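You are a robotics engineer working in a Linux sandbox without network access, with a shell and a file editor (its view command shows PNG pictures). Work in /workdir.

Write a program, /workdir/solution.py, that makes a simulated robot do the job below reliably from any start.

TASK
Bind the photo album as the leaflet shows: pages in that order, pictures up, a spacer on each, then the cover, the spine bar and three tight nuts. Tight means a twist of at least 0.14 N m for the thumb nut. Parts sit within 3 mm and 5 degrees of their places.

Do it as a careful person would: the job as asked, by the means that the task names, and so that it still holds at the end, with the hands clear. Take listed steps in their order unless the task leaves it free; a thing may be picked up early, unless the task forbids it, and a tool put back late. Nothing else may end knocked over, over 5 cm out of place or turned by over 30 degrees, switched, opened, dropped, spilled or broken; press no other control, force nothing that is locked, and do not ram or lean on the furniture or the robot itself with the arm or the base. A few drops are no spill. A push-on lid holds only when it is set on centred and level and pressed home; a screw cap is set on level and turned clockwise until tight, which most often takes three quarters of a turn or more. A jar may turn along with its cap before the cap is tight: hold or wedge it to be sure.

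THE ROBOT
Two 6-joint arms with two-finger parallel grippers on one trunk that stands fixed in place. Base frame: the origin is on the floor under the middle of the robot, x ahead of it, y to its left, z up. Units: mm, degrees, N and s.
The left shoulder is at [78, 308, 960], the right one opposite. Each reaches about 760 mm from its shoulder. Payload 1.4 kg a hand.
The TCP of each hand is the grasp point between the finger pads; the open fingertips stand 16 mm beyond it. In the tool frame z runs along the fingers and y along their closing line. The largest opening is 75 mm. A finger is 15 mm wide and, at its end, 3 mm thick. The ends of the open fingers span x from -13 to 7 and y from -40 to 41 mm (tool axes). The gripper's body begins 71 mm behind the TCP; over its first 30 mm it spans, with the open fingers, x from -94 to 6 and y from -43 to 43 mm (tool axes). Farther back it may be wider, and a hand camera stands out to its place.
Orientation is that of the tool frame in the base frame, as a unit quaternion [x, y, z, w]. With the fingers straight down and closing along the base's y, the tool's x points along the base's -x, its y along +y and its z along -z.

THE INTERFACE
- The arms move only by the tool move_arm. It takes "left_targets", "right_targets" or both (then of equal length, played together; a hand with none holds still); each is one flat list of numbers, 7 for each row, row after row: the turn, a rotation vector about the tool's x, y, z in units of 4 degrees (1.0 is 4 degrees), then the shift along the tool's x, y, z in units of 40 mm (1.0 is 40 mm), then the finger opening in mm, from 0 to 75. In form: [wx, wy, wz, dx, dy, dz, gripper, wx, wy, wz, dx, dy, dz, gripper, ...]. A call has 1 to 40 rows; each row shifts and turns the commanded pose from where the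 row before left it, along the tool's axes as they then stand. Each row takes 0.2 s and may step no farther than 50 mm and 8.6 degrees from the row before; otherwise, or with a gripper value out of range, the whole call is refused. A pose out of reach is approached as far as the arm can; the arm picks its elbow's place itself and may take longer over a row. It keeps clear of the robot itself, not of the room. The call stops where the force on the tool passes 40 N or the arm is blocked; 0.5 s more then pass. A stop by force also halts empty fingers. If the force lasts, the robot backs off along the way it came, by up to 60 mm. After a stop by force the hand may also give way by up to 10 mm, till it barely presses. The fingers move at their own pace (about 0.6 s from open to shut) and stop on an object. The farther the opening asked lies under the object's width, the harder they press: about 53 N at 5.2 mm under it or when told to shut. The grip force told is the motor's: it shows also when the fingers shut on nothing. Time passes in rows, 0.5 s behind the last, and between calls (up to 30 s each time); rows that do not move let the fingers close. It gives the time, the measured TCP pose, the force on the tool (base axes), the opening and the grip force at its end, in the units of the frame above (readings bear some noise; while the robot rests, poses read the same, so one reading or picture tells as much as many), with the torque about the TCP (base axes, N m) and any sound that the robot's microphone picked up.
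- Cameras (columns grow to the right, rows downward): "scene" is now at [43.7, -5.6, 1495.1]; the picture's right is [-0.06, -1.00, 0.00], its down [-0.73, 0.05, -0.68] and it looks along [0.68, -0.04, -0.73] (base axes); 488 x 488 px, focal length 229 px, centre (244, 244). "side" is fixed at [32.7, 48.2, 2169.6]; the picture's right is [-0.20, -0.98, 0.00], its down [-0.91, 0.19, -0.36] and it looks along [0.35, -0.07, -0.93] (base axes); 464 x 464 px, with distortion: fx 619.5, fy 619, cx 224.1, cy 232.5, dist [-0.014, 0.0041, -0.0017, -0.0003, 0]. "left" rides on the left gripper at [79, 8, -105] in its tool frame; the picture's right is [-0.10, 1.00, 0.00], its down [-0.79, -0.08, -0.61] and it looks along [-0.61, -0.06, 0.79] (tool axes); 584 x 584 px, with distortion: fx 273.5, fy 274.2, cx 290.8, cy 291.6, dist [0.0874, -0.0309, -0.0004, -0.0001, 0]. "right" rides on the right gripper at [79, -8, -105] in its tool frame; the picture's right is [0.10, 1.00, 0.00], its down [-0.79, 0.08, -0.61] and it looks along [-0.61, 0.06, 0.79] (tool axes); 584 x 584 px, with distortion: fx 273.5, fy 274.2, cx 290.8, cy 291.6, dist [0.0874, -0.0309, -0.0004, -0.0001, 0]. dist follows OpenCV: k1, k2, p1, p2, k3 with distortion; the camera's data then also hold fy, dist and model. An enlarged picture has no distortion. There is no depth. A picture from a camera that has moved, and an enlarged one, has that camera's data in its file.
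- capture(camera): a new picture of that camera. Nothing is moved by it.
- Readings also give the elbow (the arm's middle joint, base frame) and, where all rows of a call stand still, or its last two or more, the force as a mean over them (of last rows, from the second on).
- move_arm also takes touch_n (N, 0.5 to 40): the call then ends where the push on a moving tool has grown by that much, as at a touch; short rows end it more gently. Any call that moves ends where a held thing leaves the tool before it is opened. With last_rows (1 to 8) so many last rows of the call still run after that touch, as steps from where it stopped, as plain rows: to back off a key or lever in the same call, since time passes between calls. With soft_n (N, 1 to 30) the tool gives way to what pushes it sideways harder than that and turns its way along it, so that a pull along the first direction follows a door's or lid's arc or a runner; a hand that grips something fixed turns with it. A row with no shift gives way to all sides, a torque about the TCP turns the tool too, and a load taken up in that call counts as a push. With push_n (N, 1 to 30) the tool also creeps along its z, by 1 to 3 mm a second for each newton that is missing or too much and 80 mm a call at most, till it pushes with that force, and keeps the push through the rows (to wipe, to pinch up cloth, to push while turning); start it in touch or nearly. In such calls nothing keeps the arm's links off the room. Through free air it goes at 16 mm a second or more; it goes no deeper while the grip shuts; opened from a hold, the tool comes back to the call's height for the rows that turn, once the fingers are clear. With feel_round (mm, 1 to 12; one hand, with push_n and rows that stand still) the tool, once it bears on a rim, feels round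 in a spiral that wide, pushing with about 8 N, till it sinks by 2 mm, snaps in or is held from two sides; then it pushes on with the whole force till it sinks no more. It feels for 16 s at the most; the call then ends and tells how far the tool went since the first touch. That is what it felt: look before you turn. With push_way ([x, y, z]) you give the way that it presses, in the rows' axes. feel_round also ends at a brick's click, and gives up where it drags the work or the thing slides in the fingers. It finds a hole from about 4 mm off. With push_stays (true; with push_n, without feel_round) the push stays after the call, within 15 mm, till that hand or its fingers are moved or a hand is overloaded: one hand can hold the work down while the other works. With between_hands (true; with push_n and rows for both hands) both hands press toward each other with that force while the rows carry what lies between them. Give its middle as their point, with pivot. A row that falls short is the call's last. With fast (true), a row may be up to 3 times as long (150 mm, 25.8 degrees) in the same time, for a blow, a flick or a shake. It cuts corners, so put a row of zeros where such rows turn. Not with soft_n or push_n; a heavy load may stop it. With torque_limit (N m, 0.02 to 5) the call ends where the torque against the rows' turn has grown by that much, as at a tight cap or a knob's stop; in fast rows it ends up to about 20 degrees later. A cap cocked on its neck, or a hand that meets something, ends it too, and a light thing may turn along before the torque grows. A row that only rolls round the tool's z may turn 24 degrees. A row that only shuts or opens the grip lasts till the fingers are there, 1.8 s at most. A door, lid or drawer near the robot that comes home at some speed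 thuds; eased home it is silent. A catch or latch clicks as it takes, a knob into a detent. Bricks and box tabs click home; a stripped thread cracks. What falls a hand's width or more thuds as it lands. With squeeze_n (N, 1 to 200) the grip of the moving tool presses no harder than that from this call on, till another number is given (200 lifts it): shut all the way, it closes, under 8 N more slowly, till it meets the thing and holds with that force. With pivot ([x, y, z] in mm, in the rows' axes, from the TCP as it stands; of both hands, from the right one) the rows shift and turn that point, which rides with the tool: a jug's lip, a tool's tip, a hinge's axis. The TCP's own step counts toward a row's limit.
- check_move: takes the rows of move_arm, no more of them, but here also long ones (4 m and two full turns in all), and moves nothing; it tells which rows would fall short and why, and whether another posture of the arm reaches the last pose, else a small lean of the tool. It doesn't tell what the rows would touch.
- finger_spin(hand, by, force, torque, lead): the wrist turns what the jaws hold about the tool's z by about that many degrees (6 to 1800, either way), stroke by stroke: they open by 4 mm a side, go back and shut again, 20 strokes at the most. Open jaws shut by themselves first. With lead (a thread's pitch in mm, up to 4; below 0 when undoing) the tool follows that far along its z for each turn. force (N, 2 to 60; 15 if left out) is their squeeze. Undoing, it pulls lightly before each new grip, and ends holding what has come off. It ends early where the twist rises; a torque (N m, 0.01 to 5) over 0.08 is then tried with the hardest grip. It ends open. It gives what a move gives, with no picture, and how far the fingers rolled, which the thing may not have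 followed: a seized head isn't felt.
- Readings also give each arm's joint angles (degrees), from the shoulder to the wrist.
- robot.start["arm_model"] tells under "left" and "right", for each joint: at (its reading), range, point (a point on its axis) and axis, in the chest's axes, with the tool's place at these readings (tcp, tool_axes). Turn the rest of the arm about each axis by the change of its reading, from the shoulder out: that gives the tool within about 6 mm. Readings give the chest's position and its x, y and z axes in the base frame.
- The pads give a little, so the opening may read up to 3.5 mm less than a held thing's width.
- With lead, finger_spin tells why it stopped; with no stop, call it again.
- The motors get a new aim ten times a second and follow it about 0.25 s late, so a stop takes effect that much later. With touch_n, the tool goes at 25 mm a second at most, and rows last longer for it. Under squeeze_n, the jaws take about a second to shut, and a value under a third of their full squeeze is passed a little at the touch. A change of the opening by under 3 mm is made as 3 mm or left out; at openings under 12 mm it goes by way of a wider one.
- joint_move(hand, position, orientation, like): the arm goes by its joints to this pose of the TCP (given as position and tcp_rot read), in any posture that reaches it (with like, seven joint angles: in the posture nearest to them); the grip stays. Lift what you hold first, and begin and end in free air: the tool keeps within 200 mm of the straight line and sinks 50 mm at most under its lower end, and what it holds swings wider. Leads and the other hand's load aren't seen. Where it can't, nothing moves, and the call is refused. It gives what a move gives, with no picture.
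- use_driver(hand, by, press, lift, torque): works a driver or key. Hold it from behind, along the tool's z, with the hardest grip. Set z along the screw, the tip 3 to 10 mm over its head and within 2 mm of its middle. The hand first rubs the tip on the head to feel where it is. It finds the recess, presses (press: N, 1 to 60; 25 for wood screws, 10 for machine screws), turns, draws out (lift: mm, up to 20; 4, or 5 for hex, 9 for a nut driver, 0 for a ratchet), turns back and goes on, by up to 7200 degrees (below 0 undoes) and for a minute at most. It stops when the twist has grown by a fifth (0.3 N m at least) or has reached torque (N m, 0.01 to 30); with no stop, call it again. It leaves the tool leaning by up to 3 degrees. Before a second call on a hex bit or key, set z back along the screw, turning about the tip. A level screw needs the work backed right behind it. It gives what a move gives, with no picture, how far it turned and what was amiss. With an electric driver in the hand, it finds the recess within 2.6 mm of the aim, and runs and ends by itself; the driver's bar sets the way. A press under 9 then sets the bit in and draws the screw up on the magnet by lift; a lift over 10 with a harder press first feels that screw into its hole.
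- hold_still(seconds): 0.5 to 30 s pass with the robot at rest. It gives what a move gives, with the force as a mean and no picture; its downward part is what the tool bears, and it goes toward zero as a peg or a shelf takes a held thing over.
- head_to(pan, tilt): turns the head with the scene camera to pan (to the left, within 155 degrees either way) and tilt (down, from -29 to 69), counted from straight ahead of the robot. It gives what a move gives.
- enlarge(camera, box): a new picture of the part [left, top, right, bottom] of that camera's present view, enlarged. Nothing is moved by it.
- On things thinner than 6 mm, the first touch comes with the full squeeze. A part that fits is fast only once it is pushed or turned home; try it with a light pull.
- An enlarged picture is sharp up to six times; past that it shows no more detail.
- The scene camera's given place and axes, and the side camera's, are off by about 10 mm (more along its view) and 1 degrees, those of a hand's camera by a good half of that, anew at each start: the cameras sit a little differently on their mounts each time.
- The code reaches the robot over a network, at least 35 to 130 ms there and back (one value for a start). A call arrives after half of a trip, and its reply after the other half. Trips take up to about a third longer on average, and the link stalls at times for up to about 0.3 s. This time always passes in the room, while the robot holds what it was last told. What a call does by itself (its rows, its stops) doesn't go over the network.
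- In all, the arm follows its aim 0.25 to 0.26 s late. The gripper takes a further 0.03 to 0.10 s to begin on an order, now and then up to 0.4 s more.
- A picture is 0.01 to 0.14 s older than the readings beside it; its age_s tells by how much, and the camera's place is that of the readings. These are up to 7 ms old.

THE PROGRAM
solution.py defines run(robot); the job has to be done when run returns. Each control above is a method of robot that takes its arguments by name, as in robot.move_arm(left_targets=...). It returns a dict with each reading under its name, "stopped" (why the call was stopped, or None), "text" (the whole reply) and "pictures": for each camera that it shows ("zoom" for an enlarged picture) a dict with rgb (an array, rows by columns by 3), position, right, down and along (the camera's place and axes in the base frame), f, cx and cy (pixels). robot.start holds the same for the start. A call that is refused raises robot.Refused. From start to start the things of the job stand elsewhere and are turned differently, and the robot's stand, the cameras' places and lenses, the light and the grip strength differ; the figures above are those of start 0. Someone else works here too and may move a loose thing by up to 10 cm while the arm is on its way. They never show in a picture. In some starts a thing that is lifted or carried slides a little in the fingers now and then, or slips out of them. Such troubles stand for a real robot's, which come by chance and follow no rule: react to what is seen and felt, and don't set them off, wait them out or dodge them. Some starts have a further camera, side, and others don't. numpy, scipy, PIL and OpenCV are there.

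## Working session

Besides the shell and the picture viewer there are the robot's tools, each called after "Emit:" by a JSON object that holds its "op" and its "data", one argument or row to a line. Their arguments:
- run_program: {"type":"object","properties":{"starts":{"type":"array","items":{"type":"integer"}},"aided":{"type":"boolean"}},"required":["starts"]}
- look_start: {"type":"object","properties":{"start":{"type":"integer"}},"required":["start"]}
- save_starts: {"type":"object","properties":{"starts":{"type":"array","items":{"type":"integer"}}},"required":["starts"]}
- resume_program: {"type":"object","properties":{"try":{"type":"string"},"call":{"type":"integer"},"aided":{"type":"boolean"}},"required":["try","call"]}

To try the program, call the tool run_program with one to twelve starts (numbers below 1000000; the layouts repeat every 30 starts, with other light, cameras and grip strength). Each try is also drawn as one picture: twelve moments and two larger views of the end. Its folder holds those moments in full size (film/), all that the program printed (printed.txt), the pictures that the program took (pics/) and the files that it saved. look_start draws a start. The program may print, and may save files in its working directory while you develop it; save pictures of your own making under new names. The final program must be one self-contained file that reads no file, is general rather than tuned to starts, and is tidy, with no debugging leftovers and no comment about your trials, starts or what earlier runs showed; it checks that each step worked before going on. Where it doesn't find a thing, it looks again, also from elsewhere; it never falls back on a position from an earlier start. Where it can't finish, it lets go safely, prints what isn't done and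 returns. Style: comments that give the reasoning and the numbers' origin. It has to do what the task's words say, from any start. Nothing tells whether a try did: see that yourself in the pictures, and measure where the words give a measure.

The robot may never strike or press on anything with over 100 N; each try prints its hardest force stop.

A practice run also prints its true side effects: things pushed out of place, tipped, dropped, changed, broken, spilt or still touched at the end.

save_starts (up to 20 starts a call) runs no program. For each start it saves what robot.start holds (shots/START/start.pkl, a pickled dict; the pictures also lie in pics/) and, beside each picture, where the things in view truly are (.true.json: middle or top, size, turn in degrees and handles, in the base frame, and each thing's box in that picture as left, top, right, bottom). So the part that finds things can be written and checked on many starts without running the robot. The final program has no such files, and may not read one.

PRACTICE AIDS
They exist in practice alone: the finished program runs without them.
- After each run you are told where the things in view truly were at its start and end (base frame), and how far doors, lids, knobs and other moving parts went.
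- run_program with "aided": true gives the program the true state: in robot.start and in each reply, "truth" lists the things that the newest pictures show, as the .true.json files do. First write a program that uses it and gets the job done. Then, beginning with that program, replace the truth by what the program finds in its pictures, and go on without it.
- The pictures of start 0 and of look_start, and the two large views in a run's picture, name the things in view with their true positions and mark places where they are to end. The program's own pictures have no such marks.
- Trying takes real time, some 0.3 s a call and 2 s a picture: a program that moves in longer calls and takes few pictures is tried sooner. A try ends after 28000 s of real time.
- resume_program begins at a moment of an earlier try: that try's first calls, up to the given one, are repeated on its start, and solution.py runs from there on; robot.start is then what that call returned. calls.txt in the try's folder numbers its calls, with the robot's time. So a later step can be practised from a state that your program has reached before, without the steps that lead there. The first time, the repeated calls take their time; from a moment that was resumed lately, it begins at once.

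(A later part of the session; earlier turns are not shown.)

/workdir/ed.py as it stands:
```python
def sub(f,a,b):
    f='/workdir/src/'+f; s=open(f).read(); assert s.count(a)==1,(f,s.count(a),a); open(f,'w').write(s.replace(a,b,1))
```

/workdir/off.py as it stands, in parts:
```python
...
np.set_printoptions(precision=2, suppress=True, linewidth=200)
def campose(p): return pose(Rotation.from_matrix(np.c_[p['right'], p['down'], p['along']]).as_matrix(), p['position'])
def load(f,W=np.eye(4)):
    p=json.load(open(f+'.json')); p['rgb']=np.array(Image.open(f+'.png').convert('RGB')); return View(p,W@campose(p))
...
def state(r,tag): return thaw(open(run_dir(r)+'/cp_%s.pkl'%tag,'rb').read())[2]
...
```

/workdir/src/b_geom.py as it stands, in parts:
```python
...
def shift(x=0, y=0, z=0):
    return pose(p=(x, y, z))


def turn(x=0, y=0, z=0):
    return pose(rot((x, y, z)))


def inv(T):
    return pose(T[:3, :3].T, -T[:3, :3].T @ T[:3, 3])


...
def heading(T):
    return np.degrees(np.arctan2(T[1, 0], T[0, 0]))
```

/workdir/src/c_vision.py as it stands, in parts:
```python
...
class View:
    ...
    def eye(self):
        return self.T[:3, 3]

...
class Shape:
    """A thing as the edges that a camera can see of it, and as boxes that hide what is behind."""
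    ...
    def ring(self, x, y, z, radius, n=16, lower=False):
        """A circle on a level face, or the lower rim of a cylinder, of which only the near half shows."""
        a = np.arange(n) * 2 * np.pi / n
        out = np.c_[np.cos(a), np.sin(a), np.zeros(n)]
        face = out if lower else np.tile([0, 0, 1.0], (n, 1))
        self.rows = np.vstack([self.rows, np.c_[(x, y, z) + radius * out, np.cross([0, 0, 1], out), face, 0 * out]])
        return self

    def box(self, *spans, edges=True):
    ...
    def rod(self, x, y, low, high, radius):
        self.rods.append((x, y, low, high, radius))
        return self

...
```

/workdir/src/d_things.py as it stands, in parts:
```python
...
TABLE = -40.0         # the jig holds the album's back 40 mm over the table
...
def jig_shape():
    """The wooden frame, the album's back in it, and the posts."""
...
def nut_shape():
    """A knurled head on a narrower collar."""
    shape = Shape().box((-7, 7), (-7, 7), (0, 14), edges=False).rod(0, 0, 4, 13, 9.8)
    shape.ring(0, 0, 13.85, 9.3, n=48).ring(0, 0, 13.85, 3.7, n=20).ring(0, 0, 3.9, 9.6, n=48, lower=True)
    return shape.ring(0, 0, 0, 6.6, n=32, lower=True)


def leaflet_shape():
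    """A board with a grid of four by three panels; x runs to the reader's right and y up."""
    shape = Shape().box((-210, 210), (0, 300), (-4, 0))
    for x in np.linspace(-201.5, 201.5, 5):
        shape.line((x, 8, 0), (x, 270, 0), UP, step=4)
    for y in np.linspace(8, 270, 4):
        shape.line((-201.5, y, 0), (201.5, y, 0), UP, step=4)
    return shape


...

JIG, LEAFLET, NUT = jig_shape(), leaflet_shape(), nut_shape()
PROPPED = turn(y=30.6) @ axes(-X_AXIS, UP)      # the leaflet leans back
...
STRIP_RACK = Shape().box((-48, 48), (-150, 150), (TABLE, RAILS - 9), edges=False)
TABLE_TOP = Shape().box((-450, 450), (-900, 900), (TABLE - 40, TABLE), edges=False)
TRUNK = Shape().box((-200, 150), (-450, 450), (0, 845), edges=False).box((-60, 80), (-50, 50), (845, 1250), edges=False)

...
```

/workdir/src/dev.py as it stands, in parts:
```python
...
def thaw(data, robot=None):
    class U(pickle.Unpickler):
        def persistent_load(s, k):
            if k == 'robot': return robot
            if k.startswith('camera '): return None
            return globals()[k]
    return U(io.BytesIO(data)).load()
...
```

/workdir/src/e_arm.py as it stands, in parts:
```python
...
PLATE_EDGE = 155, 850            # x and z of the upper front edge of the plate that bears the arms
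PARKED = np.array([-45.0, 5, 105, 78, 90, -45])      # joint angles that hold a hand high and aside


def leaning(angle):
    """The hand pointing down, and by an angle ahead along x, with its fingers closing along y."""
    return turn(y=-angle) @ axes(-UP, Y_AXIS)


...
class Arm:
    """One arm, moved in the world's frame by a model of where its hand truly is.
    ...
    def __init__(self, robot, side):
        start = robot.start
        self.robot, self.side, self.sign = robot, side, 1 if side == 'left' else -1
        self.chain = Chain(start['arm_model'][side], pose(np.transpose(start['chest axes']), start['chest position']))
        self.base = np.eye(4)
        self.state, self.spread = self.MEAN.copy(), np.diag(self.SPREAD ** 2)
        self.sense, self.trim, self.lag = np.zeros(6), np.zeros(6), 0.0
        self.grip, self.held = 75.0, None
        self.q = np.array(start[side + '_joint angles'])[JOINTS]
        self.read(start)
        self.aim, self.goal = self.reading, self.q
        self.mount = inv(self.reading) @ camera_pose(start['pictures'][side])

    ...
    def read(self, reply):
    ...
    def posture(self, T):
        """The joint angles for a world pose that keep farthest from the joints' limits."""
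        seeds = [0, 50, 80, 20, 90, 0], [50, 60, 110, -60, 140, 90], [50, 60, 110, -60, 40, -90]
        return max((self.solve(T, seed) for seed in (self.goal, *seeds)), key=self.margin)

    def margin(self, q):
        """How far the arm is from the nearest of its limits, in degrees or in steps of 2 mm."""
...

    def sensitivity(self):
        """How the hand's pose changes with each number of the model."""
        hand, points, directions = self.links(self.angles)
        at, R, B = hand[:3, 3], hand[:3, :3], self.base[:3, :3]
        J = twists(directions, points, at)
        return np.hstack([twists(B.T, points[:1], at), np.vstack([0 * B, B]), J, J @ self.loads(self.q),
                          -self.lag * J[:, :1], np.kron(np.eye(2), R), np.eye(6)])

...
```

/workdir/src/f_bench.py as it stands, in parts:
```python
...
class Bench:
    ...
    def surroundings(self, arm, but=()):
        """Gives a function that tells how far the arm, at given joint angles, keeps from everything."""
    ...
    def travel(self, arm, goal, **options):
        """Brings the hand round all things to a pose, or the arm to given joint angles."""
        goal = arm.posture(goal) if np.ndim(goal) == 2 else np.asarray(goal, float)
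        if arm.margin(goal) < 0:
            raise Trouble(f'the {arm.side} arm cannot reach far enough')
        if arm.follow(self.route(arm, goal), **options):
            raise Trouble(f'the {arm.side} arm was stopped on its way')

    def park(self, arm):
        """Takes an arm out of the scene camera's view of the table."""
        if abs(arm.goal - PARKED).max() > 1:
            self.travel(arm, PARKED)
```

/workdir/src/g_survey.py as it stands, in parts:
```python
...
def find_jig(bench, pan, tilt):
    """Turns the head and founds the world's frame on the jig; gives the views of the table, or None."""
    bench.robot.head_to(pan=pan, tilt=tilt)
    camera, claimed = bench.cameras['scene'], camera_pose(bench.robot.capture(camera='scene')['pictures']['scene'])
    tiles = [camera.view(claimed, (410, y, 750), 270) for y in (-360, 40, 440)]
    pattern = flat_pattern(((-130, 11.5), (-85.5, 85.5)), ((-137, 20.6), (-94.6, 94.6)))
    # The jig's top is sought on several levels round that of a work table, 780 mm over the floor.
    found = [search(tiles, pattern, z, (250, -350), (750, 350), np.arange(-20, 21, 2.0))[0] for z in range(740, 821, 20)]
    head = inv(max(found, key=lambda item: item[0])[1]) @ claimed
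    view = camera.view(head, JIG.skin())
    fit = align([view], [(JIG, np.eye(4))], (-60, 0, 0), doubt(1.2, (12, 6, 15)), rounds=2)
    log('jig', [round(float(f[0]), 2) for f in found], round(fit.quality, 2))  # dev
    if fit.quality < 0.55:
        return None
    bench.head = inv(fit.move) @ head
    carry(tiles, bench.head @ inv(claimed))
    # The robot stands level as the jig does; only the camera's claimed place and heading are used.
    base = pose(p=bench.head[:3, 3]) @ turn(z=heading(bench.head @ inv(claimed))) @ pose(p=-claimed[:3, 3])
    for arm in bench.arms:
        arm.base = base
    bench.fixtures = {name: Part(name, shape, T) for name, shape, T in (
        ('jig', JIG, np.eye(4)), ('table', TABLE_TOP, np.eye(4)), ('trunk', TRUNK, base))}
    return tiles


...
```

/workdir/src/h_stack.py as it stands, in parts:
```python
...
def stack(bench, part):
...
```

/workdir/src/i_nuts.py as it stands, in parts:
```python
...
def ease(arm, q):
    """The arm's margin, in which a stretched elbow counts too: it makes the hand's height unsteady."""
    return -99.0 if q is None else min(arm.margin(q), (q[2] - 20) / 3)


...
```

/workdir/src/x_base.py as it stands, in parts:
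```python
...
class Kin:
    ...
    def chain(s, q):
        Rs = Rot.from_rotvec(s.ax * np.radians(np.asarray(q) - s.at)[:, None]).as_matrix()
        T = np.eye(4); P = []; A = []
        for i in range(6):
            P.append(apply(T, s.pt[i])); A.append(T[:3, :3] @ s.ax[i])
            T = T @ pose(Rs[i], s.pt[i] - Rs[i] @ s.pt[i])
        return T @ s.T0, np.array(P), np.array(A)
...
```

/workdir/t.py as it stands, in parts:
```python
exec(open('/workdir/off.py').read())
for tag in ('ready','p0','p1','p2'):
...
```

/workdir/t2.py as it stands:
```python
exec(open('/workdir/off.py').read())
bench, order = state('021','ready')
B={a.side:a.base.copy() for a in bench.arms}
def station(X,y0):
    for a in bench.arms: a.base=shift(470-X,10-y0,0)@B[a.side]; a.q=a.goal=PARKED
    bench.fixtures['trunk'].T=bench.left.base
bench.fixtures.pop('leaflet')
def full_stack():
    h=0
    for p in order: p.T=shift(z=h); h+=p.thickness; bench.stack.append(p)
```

View /workdir/runs/033_start36/film.png

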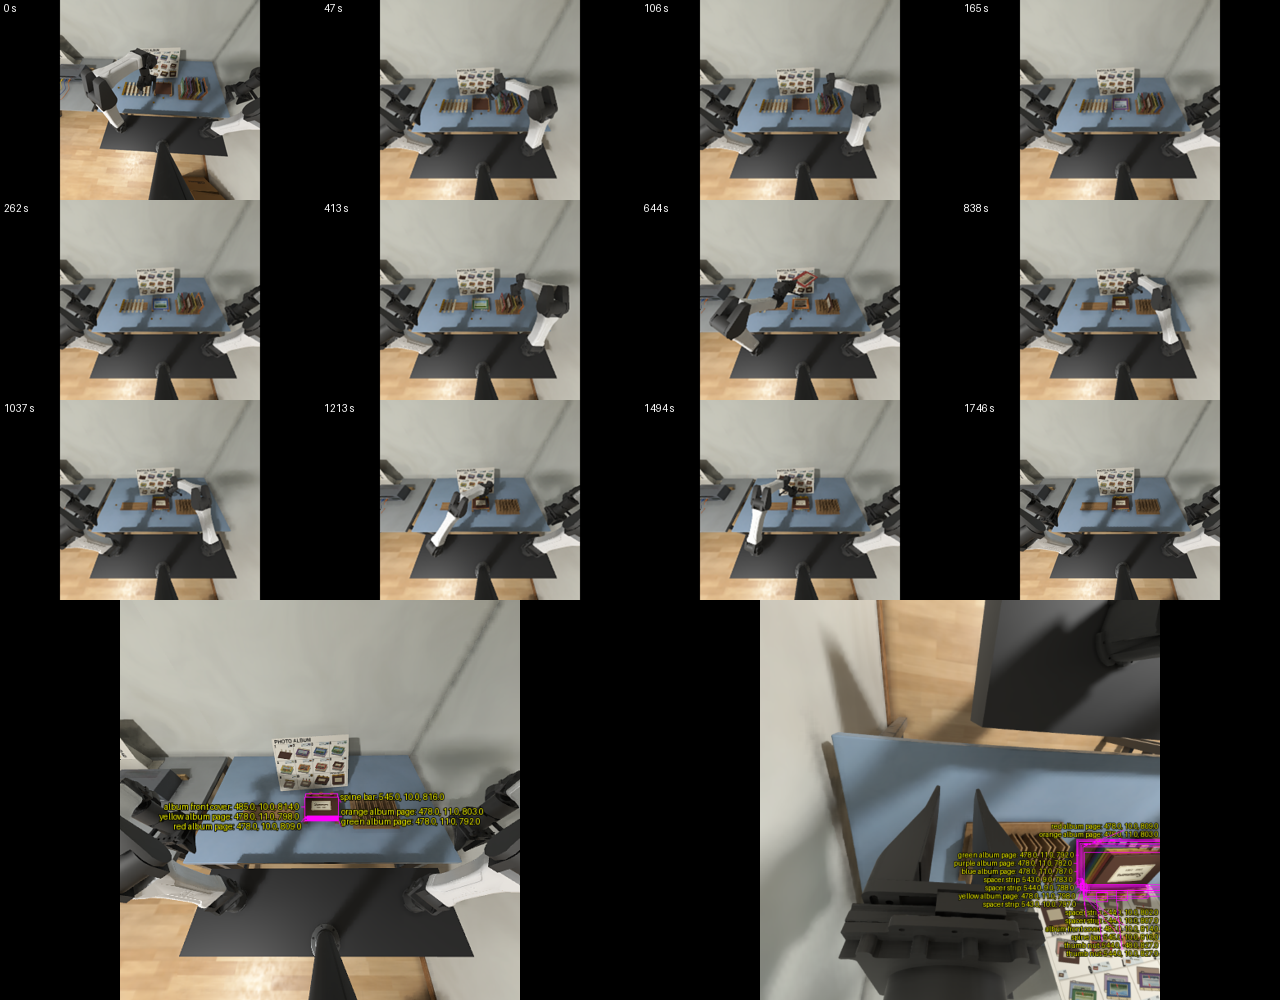

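```bash
cd /workdir && cat > e1.py <<'EOF'
from ed import sub
# --- things
sub('d_things.py', '''TABLE_TOP = Shape().box((-450, 450), (-900, 900), (TABLE - 40, TABLE), edges=False)
''', '''# The table ends 650 mm either side of the jig; beyond it may stand a wall or other furniture.
ROOM = Shape().box((-450, 450), (-900, 900), (TABLE - 40, TABLE), edges=False)
for span in ((-900, -660), (660, 900)):
    ROOM.box((-900, 450), span, (TABLE, 900), edges=False)
''')
sub('d_things.py', '''def leaflet_shape():''', '''def post_end_shape():
    """What shows of a post over the spine bar, with the rim of the bar's hole."""
    return Shape().box((-2, 2), (-2, 2), (0, 8), edges=False).rod(0, 0, 0.3, 7.5, 2.8).ring(0, 0, 9.2, 2.0).ring(0, 0, 0, 3.5, n=24)


def leaflet_shape():''')
sub('d_things.py', "JIG, LEAFLET, NUT = jig_shape(), leaflet_shape(), nut_shape()", "JIG, LEAFLET, NUT, POST_END = jig_shape(), leaflet_shape(), nut_shape(), post_end_shape()")
# --- arm
sub('e_arm.py', '''PARKED = np.array([-45.0, 5, 105, 78, 90, -45])      # joint angles that hold a hand high and aside

''', '''AMPLE = 8.0                      # an ease (see Arm.ease) that leaves nothing to be wished for


def aside(swing):
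    """Joint angles that hold a hand high, and swung outward by an angle."""
    return np.array([-swing, 5.0, 105, 78, 90, -swing])

''')
sub('e_arm.py', '''        self.aim, self.goal = self.reading, self.q
        self.mount''', '''        self.aim, self.goal, self.parked = self.reading, self.q, aside(np.clip(-self.q[0], 20, 45))
        self.mount''')
sub('e_arm.py', '''    def sensitivity(self):''', '''    def ease(self, q):
        """The margin, in which a stretched elbow counts too: under 50 degrees the hand's height is unsteady."""
        return -99.0 if q is None else min(self.margin(q), (q[2] - self.chain.low[2]) / 4)

    def sensitivity(self):''')
# --- bench
sub('f_bench.py', '''        if abs(arm.goal - PARKED).max() > 1:
            self.travel(arm, PARKED)
''', '''        if abs(arm.goal - arm.parked).max() > 1:
            self.travel(arm, arm.parked)
''')
# --- survey
sub('g_survey.py', "('table', TABLE_TOP, np.eye(4))", "('room', ROOM, np.eye(4))")
EOF
python e1.py && python - <<'EOF'
import pickle, numpy as np
d=pickle.load(open('/workdir/nuts_all.pkl','rb'))
print(type(d))
for k in d: print(k, np.round(d[k]).tolist() if not isinstance(d[k],dict) else d[k])
EOF
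grep -n "TABLE_TOP\|PARKED" src/*.py t2.py off.py
```

```text
<class 'dict'>
src/g_survey.py:142:        arm.follow([PARKED])
src/x5.py:7:        rng = np.random.default_rng(2); Arm(robot, 'left').follow([PARKED])
t2.py:5:    for a in bench.arms: a.base=shift(470-X,10-y0,0)@B[a.side]; a.q=a.goal=PARKEDTraceback (most recent call last):
  File "<stdin>", line 4, in <module>
    return _wrapfunc(a, 'round', decimals=decimals, out=out)
    return _wrapit(obj, method, *args, **kwds)
    conv = _array_converter(obj)
ValueError: setting an array element with a sequence. The requested array has an inhomogeneous shape after 1 dimensions. The detected shape was (2,) + inhomogeneous part.
```

```bash
cd /workdir && python - <<'EOF'
import pickle, numpy as np
d=pickle.load(open('/workdir/nuts_all.pkl','rb'))
for k in sorted(d): print(k, [np.round(np.array(x,float)).astype(int).tolist() for x in d[k]])
EOF
python - <<'EOF'
import pickle, glob, numpy as np
for f in sorted(glob.glob('/workdir/shots/*/start.pkl'), key=lambda f:int(f.split('/')[-2])):
    s=pickle.load(open(f,'rb')); print(f.split('/')[-2], s['left_joint angles'], s['right_joint angles'], np.round(s['left_position']), np.round(s['right_position']), 'side' in s['pictures'])
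EOF
```

```text
0 [[520, -40], [[-202, -11], [-125, -48], [-136, 52]]]
1 [[420, -40], [[-156, 107], [-139, 50], [-290, 285]]]
2 [[420, 10], [[-192, 203], [-164, 91], [-232, 300]]]
3 [[420, -90], [[-247, 333], [-63, 483], [-122, 482]]]
4 [[420, -40], [[-189, -58], [-125, 14], [-246, 392]]]
5 [[520, 60], [[-252, 132], [-197, 50], [-200, -10]]]
6 [[470, 10], [[-216, 91], [-160, -7], [-52, 500]]]
7 [[470, -40], [[-237, 215], [-234, -82], [-138, -28]]]
8 [[420, 10], [[-246, 242], [-198, 301], [-99, 8]]]
9 [[470, 60], [[-295, 348], [-178, 304], [-190, -70]]]
10 [[420, -40], [[-240, 35], [-218, 304], [-182, 43]]]
11 [[520, 60], [[-227, 254], [-114, -3], [-117, -135]]]
12 [[470, 60], [[-172, 16], [-107, 107], [-257, 247]]]
13 [[520, 110], [[-140, 38], [-134, -29], [-289, 81]]]
14 [[470, -40], [[-214, 102], [-207, -100], [-194, 374]]]
15 [[470, -40], [[-196, 341], [39, 40], [-225, 129]]]
16 [[470, 110], [[-219, -106], [-128, 3], [-148, 501]]]
17 [[520, 10], [[-238, 129], [-193, 283], [-292, 237]]]
18 [[470, 60], [[-273, 68], [-177, 9], [-281, 213]]]
19 [[470, 110], [[-228, -72], [-158, 69], [-254, 262]]]
20 [[520, -40], [[-247, -2], [-203, 183], [61, 418]]]
21 [[470, 60], [[-239, 376], [-143, 3], [-137, 103]]]
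22 [[520, -40], [[-266, 273], [-123, -49], [-225, 251]]]
23 [[420, 60], [[-290, 232], [-228, -14]]]
24 [[470, 60], [[-285, 227], [-124, 55], [-242, 131]]]
25 [[470, 60], [[-184, 76], [-155, -30], [-234, 286]]]
26 [[520, -40], [[-191, 151], [-151, 94], [-225, 64]]]
27 [[470, 10], [[-273, -8], [61, 458], [-205, 34]]]
28 [[520, 110], [[-177, -53], [-168, 518]]]
29 [[470, -40], [[-282, 53], [-236, -15], [-158, 9]]]
0 [-24.6, 5.4, 0.0, 97.5, 76.6, 90.6, -24.5] [-42.0, 4.3, 0.0, 98.4, 76.9, 90.5, -41.9] [287. 426. 986.] [ 233. -498.  988.] True
1 [45.3, 19.5, 0.0, 79.7, 81.0, 90.2, 45.0] [-43.0, 4.2, 0.0, 98.3, 77.0, 90.4, -42.9] [269.  46. 988.] [ 230. -501.  988.] True
2 [32.6, 18.8, 0.0, 80.7, 80.3, 89.7, 32.6] [-35.8, 4.2, 0.0, 98.6, 77.0, 90.8, -35.8] [317. 107. 989.] [ 252. -473.  988.] True
3 [-22.3, 5.7, 0.0, 97.0, 77.2, 90.8, -22.2] [-44.0, 3.0, 0.0, 99.7, 76.7, 90.6, -43.9] [291. 416. 988.] [ 222. -501.  988.] True
4 [43.7, 16.1, 0.0, 84.2, 79.5, 90.2, 43.5] [-44.9, 3.9, 0.0, 99.1, 76.6, 90.7, -44.7] [267.  62. 988.] [ 221. -507.  987.] True
5 [-35.2, 4.4, 0.0, 98.6, 76.7, 90.7, -35.1] [-31.2, 5.1, 0.0, 97.8, 76.9, 90.8, -31.1] [254. 471. 986.] [ 269. -455.  987.] True
6 [-29.0, 4.7, 0.0, 98.3, 76.6, 90.5, -29.0] [-37.0, 4.0, 0.0, 99.0, 76.8, 90.6, -37.0] [274. 445. 986.] [ 247. -477.  986.] True
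7 [-22.6, 5.8, 0.0, 97.3, 76.7, 90.6, -22.5] [-44.1, 3.8, 0.0, 98.8, 76.9, 90.6, -44.0] [292. 417. 986.] [ 224. -504.  988.] True
8 [-28.9, 4.8, 0.0, 98.3, 76.4, 90.7, -28.8] [28.8, 11.6, 0.0, 90.0, 78.5, 90.1, 28.5] [274. 445. 986.] [ 301. -144.  988.] True
9 [28.1, 10.7, 0.0, 91.0, 78.2, 90.2, 28.1] [-26.0, 5.2, 0.0, 97.9, 76.3, 90.7, -25.9] [300. 149. 988.] [ 284. -433.  985.] True
10 [-23.1, 5.5, 0.0, 97.5, 76.7, 90.8, -23.0] [-43.1, 3.1, 0.0, 99.6, 76.8, 90.4, -42.9] [290. 419. 986.] [ 226. -498.  988.] True
11 [-34.5, 4.4, 0.0, 98.5, 76.8, 90.6, -34.3] [-31.9, 5.1, 0.0, 97.5, 76.9, 90.4, -31.8] [257. 468. 987.] [ 268. -458.  988.] True
12 [-34.7, 4.1, 0.0, 93.8, 81.5, 90.6, -34.5] [-31.6, 5.2, 0.0, 97.6, 76.7, 90.6, -31.3] [ 255.  468. 1009.] [ 269. -457.  987.] True
13 [-39.7, 3.7, 0.0, 99.1, 76.7, 90.5, -39.6] [-26.4, 4.9, 0.0, 98.0, 76.7, 90.8, -26.2] [239. 487. 987.] [ 281. -434.  986.] True
14 [-22.4, 5.7, 0.0, 97.1, 76.7, 90.8, -22.2] [15.8, 12.8, 0.0, 88.5, 78.9, 89.8, 15.7] [293. 417. 986.] [ 333. -210.  988.] True
15 [-24.9, 5.4, 0.0, 95.6, 78.5, 90.5, -24.6] [-41.2, 3.6, 0.0, 99.3, 76.7, 90.7, -41.2] [286. 427. 995.] [ 233. -493.  987.] True
16 [-38.5, 4.0, 0.0, 98.7, 76.8, 90.7, -38.4] [-27.7, 4.9, 0.0, 98.0, 76.6, 90.7, -27.5] [244. 484. 988.] [ 278. -439.  986.] True
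17 [32.5, 18.2, 0.0, 81.5, 80.2, 90.0, 32.3] [-32.8, 5.0, 0.0, 97.9, 76.7, 90.6, -32.9] [315. 110. 988.] [ 265. -462.  986.] True
18 [28.8, 11.7, 0.0, 89.8, 78.4, 90.4, 28.7] [-30.7, 5.4, 0.0, 97.4, 76.8, 90.8, -30.6] [302. 144. 988.] [ 272. -454.  987.] True
19 [-39.0, 3.8, 0.0, 99.0, 76.8, 90.6, -38.7] [-27.1, 4.9, 0.0, 98.3, 76.4, 90.8, -27.0] [241. 485. 987.] [ 279. -437.  985.] True
20 [-25.0, 6.1, 0.0, 96.4, 77.1, 90.7, -24.8] [-41.7, 4.7, 0.0, 87.7, 87.2, 90.5, -41.6] [289. 429. 988.] [ 232. -495. 1033.] True
21 [30.8, 15.2, 0.0, 85.4, 79.2, 89.8, 30.6] [-31.4, 4.2, 0.0, 98.5, 76.7, 90.7, -31.3] [310. 124. 988.] [ 266. -455.  988.] True
22 [-24.3, 5.4, 0.0, 97.5, 76.5, 90.8, -24.2] [-42.5, 4.8, 0.0, 91.2, 83.5, 90.5, -42.3] [288. 425. 986.] [ 232. -499. 1017.] True
23 [39.3, 7.7, 0.0, 86.1, 86.1, 89.6, 39.1] [-31.5, 4.9, 0.0, 90.7, 83.8, 90.7, -31.4] [ 251.  107. 1025.] [ 266. -456. 1018.] True
24 [-35.6, 4.7, 0.0, 98.4, 76.5, 90.7, -35.4] [-30.9, 5.2, 0.0, 97.6, 76.9, 90.6, -30.8] [255. 473. 986.] [ 271. -454.  987.] True
25 [-35.9, 4.6, 0.0, 98.2, 76.6, 90.5, -35.8] [-30.3, 4.5, 0.0, 98.8, 76.2, 90.6, -30.2] [254. 475. 987.] [ 270. -450.  985.] True
26 [-26.8, 6.1, 0.0, 87.4, 86.1, 90.5, -26.7] [-39.5, 3.8, 0.0, 99.3, 76.5, 90.7, -39.3] [ 281.  436. 1027.] [ 240. -486.  986.] True
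27 [-28.8, 5.4, 0.0, 89.4, 84.4, 90.6, -29.0] [-37.3, 4.2, 0.0, 98.7, 76.4, 90.7, -37.2] [ 276.  445. 1021.] [ 249. -480.  986.] True
28 [-46.6, 3.3, 0.0, 99.5, 76.8, 90.5, -46.5] [-20.2, 6.1, 0.0, 97.0, 76.6, 90.7, -20.0] [213. 511. 988.] [ 298. -405.  985.] True
29 [-24.4, 5.5, 0.0, 97.0, 77.0, 90.3, -24.3] [-41.8, 3.3, 0.0, 99.5, 76.8, 90.7, -41.7] [288. 425. 988.] [ 230. -494.  988.] True
30 [-24.7, 5.5, 0.0, 97.5, 76.5, 90.6, -24.5] [-41.6, 3.4, 0.0, 99.5, 76.7, 90.6, -41.5] [287. 427. 986.] [ 232. -493.  987.] True
31 [-23.8, 5.4, 0.0, 97.2, 76.9, 90.5, -23.5] [-42.9, 4.1, 0.0, 98.4, 77.0, 90.5, -42.8] [289. 422. 987.] [ 230. -500.  988.] True
32 [31.8, 16.9, 0.0, 83.2, 79.6, 89.7, 31.6] [31.0, 15.5, 0.0, 85.0, 79.3, 90.2, 30.8] [313. 115. 988.] [ 311. -124.  988.] True
33 [-22.4, 5.8, 0.0, 96.8, 76.9, 90.4, -22.3] [12.4, 8.0, 0.0, 94.1, 77.6, 89.7, 12.3] [294. 416. 987.] [ 319. -233.  988.] True
34 [-21.9, 5.7, 0.0, 97.2, 77.0, 90.5, -21.8] [23.1, 2.5, 0.0, 93.0, 84.5, 89.7, 22.9] [293. 413. 986.] [ 274. -189. 1020.] True
35 [-35.4, 4.7, 0.0, 98.2, 76.5, 90.7, -35.2] [-31.2, 5.1, 0.0, 97.9, 76.9, 90.8, -31.1] [256. 473. 987.] [ 268. -455.  986.] True
36 [31.3, 16.2, 0.0, 84.1, 79.5, 89.6, 31.2] [-37.1, 4.2, 0.0, 98.7, 76.6, 90.6, -37.1] [311. 119. 988.] [ 250. -479.  987.] True
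37 [-22.5, 5.5, 0.0, 97.7, 77.0, 90.6, -22.4] [-44.4, 4.3, 0.0, 98.4, 77.0, 90.7, -44.3] [290. 415. 985.] [ 224. -506.  988.] True
38 [32.9, 19.0, 0.0, 80.6, 81.1, 90.3, 32.7] [-37.3, 4.2, 0.0, 98.8, 76.5, 90.6, -37.1] [314. 109. 988.] [ 249. -479.  986.] True
39 [-40.3, 4.6, 0.0, 88.9, 86.0, 90.5, -40.1] [-26.3, 5.9, 0.0, 97.0, 76.9, 90.7, -26.2] [ 238.  490. 1028.] [ 284. -435.  986.] True
```

```bash
cd /workdir && python - <<'EOF'
import json
d=json.load(open('/workdir/shots/39/pics/000_scene.true.json'))
print(type(d)); print(json.dumps(d)[:1500])
EOF
for n in 30 31 33 35 36 37 39 43 47 49 53 58; do python - <<EOF
exec(open('/workdir/off.py').read())
import glob
f=sorted(glob.glob('/workdir/runs/033_start$n/cp_*.pkl'))
if f:
    try:
        b=thaw(open(f[-1],'rb').read())[2][0]; print($n, inv(b.left.base)[:3,3].round(), round(heading(b.left.base),1))
    except Exception as e: print($n, 'ERR', repr(e)[:80])
EOF
done
```

```text
<class 'dict'>
{"time_s": 0.0, "things": [{"name": "purple album page", "centre": [470.0, -195.0, 824.0], "size": [153.0, 170.0, 5.0], "yaw": 90.0, "tilt": 91, "foot_top_z": [748.0, 901.0], "box": [315, 166, 329, 237]}, {"name": "spacer strip", "centre": [480.0, 223.0, 756.0], "size": [22.0, 170.0, 3.0], "yaw": -90.0, "tilt": 0, "foot_top_z": [755.0, 758.0], "box": [184, 181, 199, 223]}, {"name": "blue album page", "centre": [470.0, -297.0, 824.0], "size": [153.0, 170.0, 5.0], "yaw": 90.0, "tilt": 91, "foot_top_z": [748.0, 901.0], "box": [347, 168, 367, 239]}, {"name": "spacer strip", "centre": [480.0, 267.0, 756.0], "size": [22.0, 170.0, 3.0], "yaw": -90.0, "tilt": 0, "foot_top_z": [755.0, 758.0], "box": [171, 180, 187, 222]}, {"name": "green album page", "centre": [470.0, -127.0, 824.0], "size": [153.0, 170.0, 5.0], "yaw": 90.0, "tilt":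 91, "foot_top_z": [748.0, 901.0], "box": [294, 164, 304, 235]}, {"name": "spacer strip", "centre": [480.0, 311.0, 756.0], "size": [22.0, 170.0, 3.0], "yaw": -90.0, "tilt": 0, "foot_top_z": [755.0, 758.0], "box": [158, 179, 175, 221]}, {"name": "yellow album page", "centre": [470.0, -263.0, 824.0], "size": [153.0, 170.0, 5.0], "yaw": 90.0, "tilt": 91, "foot_top_z": [748.0, 901.0], "box": [336, 167, 354, 238]}, {"name": "spacer strip", "centre": [480.0, 355.0, 756.0], "size": [22.0, 170.0, 3.0], "yaw": -90.0, "tilt": 0, "foot_top_z": [755.0, 758.0], "box": [145, 178, 163, 220]}, {"name": "orange album page", "centre": [470.0, -331.0, 824.0], "size": [153.0, 
30 ERR KeyError('TABLE_TOP')
31 ERR KeyError('TABLE_TOP')
33 ERR KeyError('TABLE_TOP')
35 ERR KeyError('TABLE_TOP')
36 ERR KeyError('TABLE_TOP')
37 ERR KeyError('TABLE_TOP')
39 ERR KeyError('TABLE_TOP')
47 ERR KeyError('TABLE_TOP')
49 ERR KeyError('TABLE_TOP')
53 ERR KeyError('TABLE_TOP')
```

```bash
cd /workdir && sed -i "s/^def campose(p)/TABLE_TOP=ROOM\ndef campose(p)/" off.py && python - <<'EOF'
exec(open('/workdir/off.py').read())
for n in (30,31,33,35,36,37,39,47,49,53):
    f=sorted(glob.glob('/workdir/runs/033_start%d/cp_*.pkl'%n))
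    b=thaw(open(f[-1],'rb').read())[2][0]; print(n, inv(b.left.base)[:3,3].round(), round(heading(b.left.base),1))
for n in range(40):
    T=[]
    for cam in ('scene','side'):
        T+=json.load(open('/workdir/shots/%d/pics/000_%s.true.json'%(n,cam)))['things']
    P={t['name']:t['centre'] for t in T if 'page' in t['name'] or 'cover' in t['name']}
    S={tuple(t['centre']) for t in T if 'spacer' in t['name'] or 'bar' in t['name']}
    P=np.array(list(P.values())); S=np.array(list(S))
    print(n, len(P), P.mean(0)[:2].round(), len(S), S.mean(0)[:2].round(), {t['yaw'] for t in T if 'spacer' in t['name']})
EOF
```

```text
30 [578. -39. 782.] -0.2
31 [481. -50. 788.] -0.0
33 [492. -87. 772.] 0.5
35 [591.  67. 792.] -0.4
36 [541.  -0. 774.] -0.0
37 [547. -46. 795.] 0.7
39 [539.  78. 788.] -0.8
47 [601.  26. 778.] -0.7
49 [551. 103. 778.] 0.1
53 [490.  61. 778.] -0.4
0 7 [ 520. -329.] 7 [530. 255.] {-90.0}
1 7 [ 420. -329.] 7 [430. 255.] {-90.0}
2 7 [ 420. -279.] 7 [430. 305.] {-90.0}
3 7 [ 420. -379.] 7 [430. 205.] {-90.0}
4 7 [ 420. -329.] 7 [430. 255.] {-90.0}
5 7 [ 520. -229.] 7 [530. 355.] {-90.0}
6 7 [ 470. -279.] 7 [480. 305.] {-90.0}
7 7 [ 470. -329.] 7 [480. 255.] {-90.0}
8 7 [ 420. -279.] 7 [430. 305.] {-90.0}
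9 7 [ 470. -229.] 7 [480. 355.] {-90.0}
10 7 [ 420. -329.] 7 [430. 255.] {-90.0}
11 7 [ 520. -229.] 7 [530. 355.] {-90.0}
12 7 [ 470. -229.] 7 [480. 355.] {-90.0}
13 7 [ 520. -179.] 7 [530. 405.] {-90.0}
14 7 [ 470. -329.] 7 [480. 255.] {-90.0}
15 7 [ 470. -329.] 7 [480. 255.] {-90.0}
16 7 [ 470. -179.] 7 [480. 405.] {-90.0}
17 7 [ 520. -279.] 7 [530. 305.] {-90.0}
18 7 [ 470. -229.] 7 [480. 355.] {-90.0}
19 7 [ 470. -179.] 7 [480. 405.] {-90.0}
20 7 [ 520. -329.] 7 [530. 255.] {-90.0}
21 7 [ 470. -229.] 7 [480. 355.] {-90.0}
22 7 [ 520. -329.] 7 [530. 255.] {-90.0}
23 7 [ 420. -229.] 7 [430. 355.] {-90.0}
24 7 [ 470. -229.] 7 [480. 355.] {-90.0}
25 7 [ 470. -229.] 7 [480. 355.] {-90.0}
26 7 [ 520. -329.] 7 [530. 255.] {-90.0}
27 7 [ 470. -279.] 7 [480. 305.] {-90.0}
28 7 [ 520. -179.] 7 [530. 405.] {-90.0}
29 7 [ 470. -329.] 7 [480. 255.] {-90.0}
30 7 [ 520. -329.] 7 [530. 255.] {-90.0}
31 7 [ 420. -329.] 7 [430. 255.] {-90.0}
32 7 [ 420. -279.] 7 [430. 305.] {-90.0}
33 7 [ 420. -379.] 7 [430. 205.] {-90.0}
34 7 [ 420. -329.] 7 [430. 255.] {-90.0}
35 7 [ 520. -229.] 7 [530. 355.] {-90.0}
36 7 [ 470. -279.] 7 [480. 305.] {-90.0}
37 7 [ 470. -329.] 7 [480. 255.] {-90.0}
38 7 [ 420. -279.] 7 [430. 305.] {-90.0}
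39 7 [ 470. -229.] 7 [480. 355.] {-90.0}
```

```bash
cd /workdir && cat > t2.py <<'EOF'
exec(open('/workdir/off.py').read())
bench, order = state('033_start36','ready')
B={a.side:a.base.copy() for a in bench.arms}
bench.fixtures['room']=bench.fixtures.pop('table')
STATIONS=[(420,-90),(420,-40),(420,10),(420,60),(470,-40),(470,10),(470,60),(470,110),(520,-40),(520,10),(520,60),(520,110)]
def station(X,y0):
    for a in bench.arms: a.base=shift(470-X,10-y0,0)@B[a.side]; a.q=a.goal=a.parked=aside(30)
    bench.fixtures['trunk'].T=bench.left.base
def full_stack(n=14):
    h=0; bench.stack=[]
    for p in order[:n]: p.T=shift(z=h); h+=p.thickness; bench.stack.append(p)
EOF
python - <<'EOF'
exec(open('/workdir/t2.py').read())
V=((28, 20, (-125, 45, 195)), (35, 30, (-140, 70, 190)), (35, 60, (-60, 110, 130)), (40, 25, (-150, 40, 110)),(30, 35, (-110, 70, 200)), (35, 10, (-140, 10, 160)), (40,40,(-130,90,120)))
for st in STATIONS:
    station(*st)
    for arm in bench.arms:
        room=bench.surroundings(arm)
        qs=[arm.posture(shift(x, y * arm.sign, z) @ turn(z=-swing * arm.sign) @ leaning(lean)) for lean,swing,(x,y,z) in V]
        print(st, arm.side.ljust(5), [(round(arm.ease(q)), round(room(q)) if q is not None else 0) for q in qs], [round(room(aside(s),75)) for s in (45,40,35,30,25,20)])
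EOF
```

```text
(420, -90) left  [(13, 63), (19, 63), (19, 63), (22, 63), (15, 63), (15, 63), (24, 63)] [-24, -2, 22, 48, 64, 64]
(420, -90) right [(22, 62), (26, 62), (23, 43), (29, 62), (22, 62), (25, 62), (30, 52)] [63, 63, 62, 62, 62, 62]
(420, -40) left  [(16, 63), (21, 63), (21, 63), (25, 63), (18, 63), (18, 63), (26, 63)] [26, 48, 64, 64, 64, 64]
(420, -40) right [(21, 62), (25, 62), (23, 43), (29, 62), (21, 62), (23, 62), (29, 52)] [63, 63, 62, 62, 62, 62]
(420, 10) left  [(19, 63), (23, 63), (22, 63), (27, 63), (20, 63), (21, 63), (28, 63)] [64, 64, 64, 64, 64, 64]
(420, 10) right [(19, 62), (23, 62), (22, 43), (27, 62), (20, 62), (20, 62), (28, 52)] [63, 63, 62, 62, 62, 62]
(420, 60) left  [(21, 63), (25, 63), (23, 64), (29, 63), (21, 63), (24, 63), (29, 63)] [64, 64, 64, 64, 64, 64]
(420, 60) right [(16, 62), (21, 62), (21, 43), (24, 62), (17, 62), (17, 62), (26, 52)] [17, 39, 62, 62, 62, 62]
(470, -40) left  [(14, 63), (19, 63), (17, 63), (23, 63), (15, 63), (16, 63), (24, 63)] [26, 48, 64, 64, 64, 64]
(470, -40) right [(18, 62), (22, 62), (20, 43), (27, 62), (19, 62), (21, 62), (27, 52)] [63, 63, 62, 62, 62, 62]
(470, 10) left  [(16, 63), (21, 63), (19, 63), (25, 63), (17, 63), (19, 63), (26, 63)] [64, 64, 64, 64, 64, 64]
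(470, 10) right [(16, 62), (21, 62), (19, 43), (25, 62), (17, 62), (18, 62), (25, 52)] [63, 63, 62, 62, 62, 62]
(470, 60) left  [(18, 63), (23, 63), (19, 64), (27, 63), (19, 63), (21, 63), (27, 63)] [64, 64, 64, 64, 64, 64]
(470, 60) right [(13, 62), (19, 62), (17, 43), (22, 62), (15, 62), (15, 62), (24, 52)] [17, 39, 62, 62, 62, 62]
(470, 110) left  [(20, 63), (24, 63), (19, 64), (28, 63), (20, 63), (23, 63), (27, 64)] [64, 64, 64, 64, 64, 64]
(470, 110) right [(9, 62), (16, 62), (15, 43), (19, 62), (11, 62), (11, 62), (22, 52)] [-33, -11, 13, 38, 62, 62]
(520, -40) left  [(10, 63), (16, 63), (13, 63), (20, 63), (11, 63), (13, 63), (21, 63)] [26, 48, 64, 64, 64, 64]
(520, -40) right [(15, 62), (20, 62), (16, 43), (24, 62), (15, 62), (18, 62), (24, 52)] [63, 63, 62, 62, 62, 62]
(520, 10) left  [(13, 63), (18, 63), (14, 63), (23, 63), (14, 63), (16, 63), (23, 63)] [64, 64, 64, 64, 64, 64]
(520, 10) right [(12, 62), (18, 62), (15, 43), (22, 62), (13, 62), (16, 62), (23, 52)] [63, 63, 62, 62, 62, 62]
(520, 60) left  [(15, 63), (20, 63), (15, 64), (24, 63), (15, 63), (19, 63), (24, 63)] [64, 64, 64, 64, 64, 64]
(520, 60) right [(9, 62), (16, 62), (13, 43), (20, 62), (11, 62), (12, 62), (21, 52)] [17, 39, 62, 62, 62, 62]
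(520, 110) left  [(17, 63), (21, 64), (15, 64), (26, 63), (16, 64), (21, 63), (24, 64)] [64, 64, 64, 64, 64, 64]
(520, 110) right [(2, 62), (13, 62), (11, 43), (17, 62), (6, 62), (7, 62), (19, 52)] [-33, -11, 13, 38, 62, 62]
```

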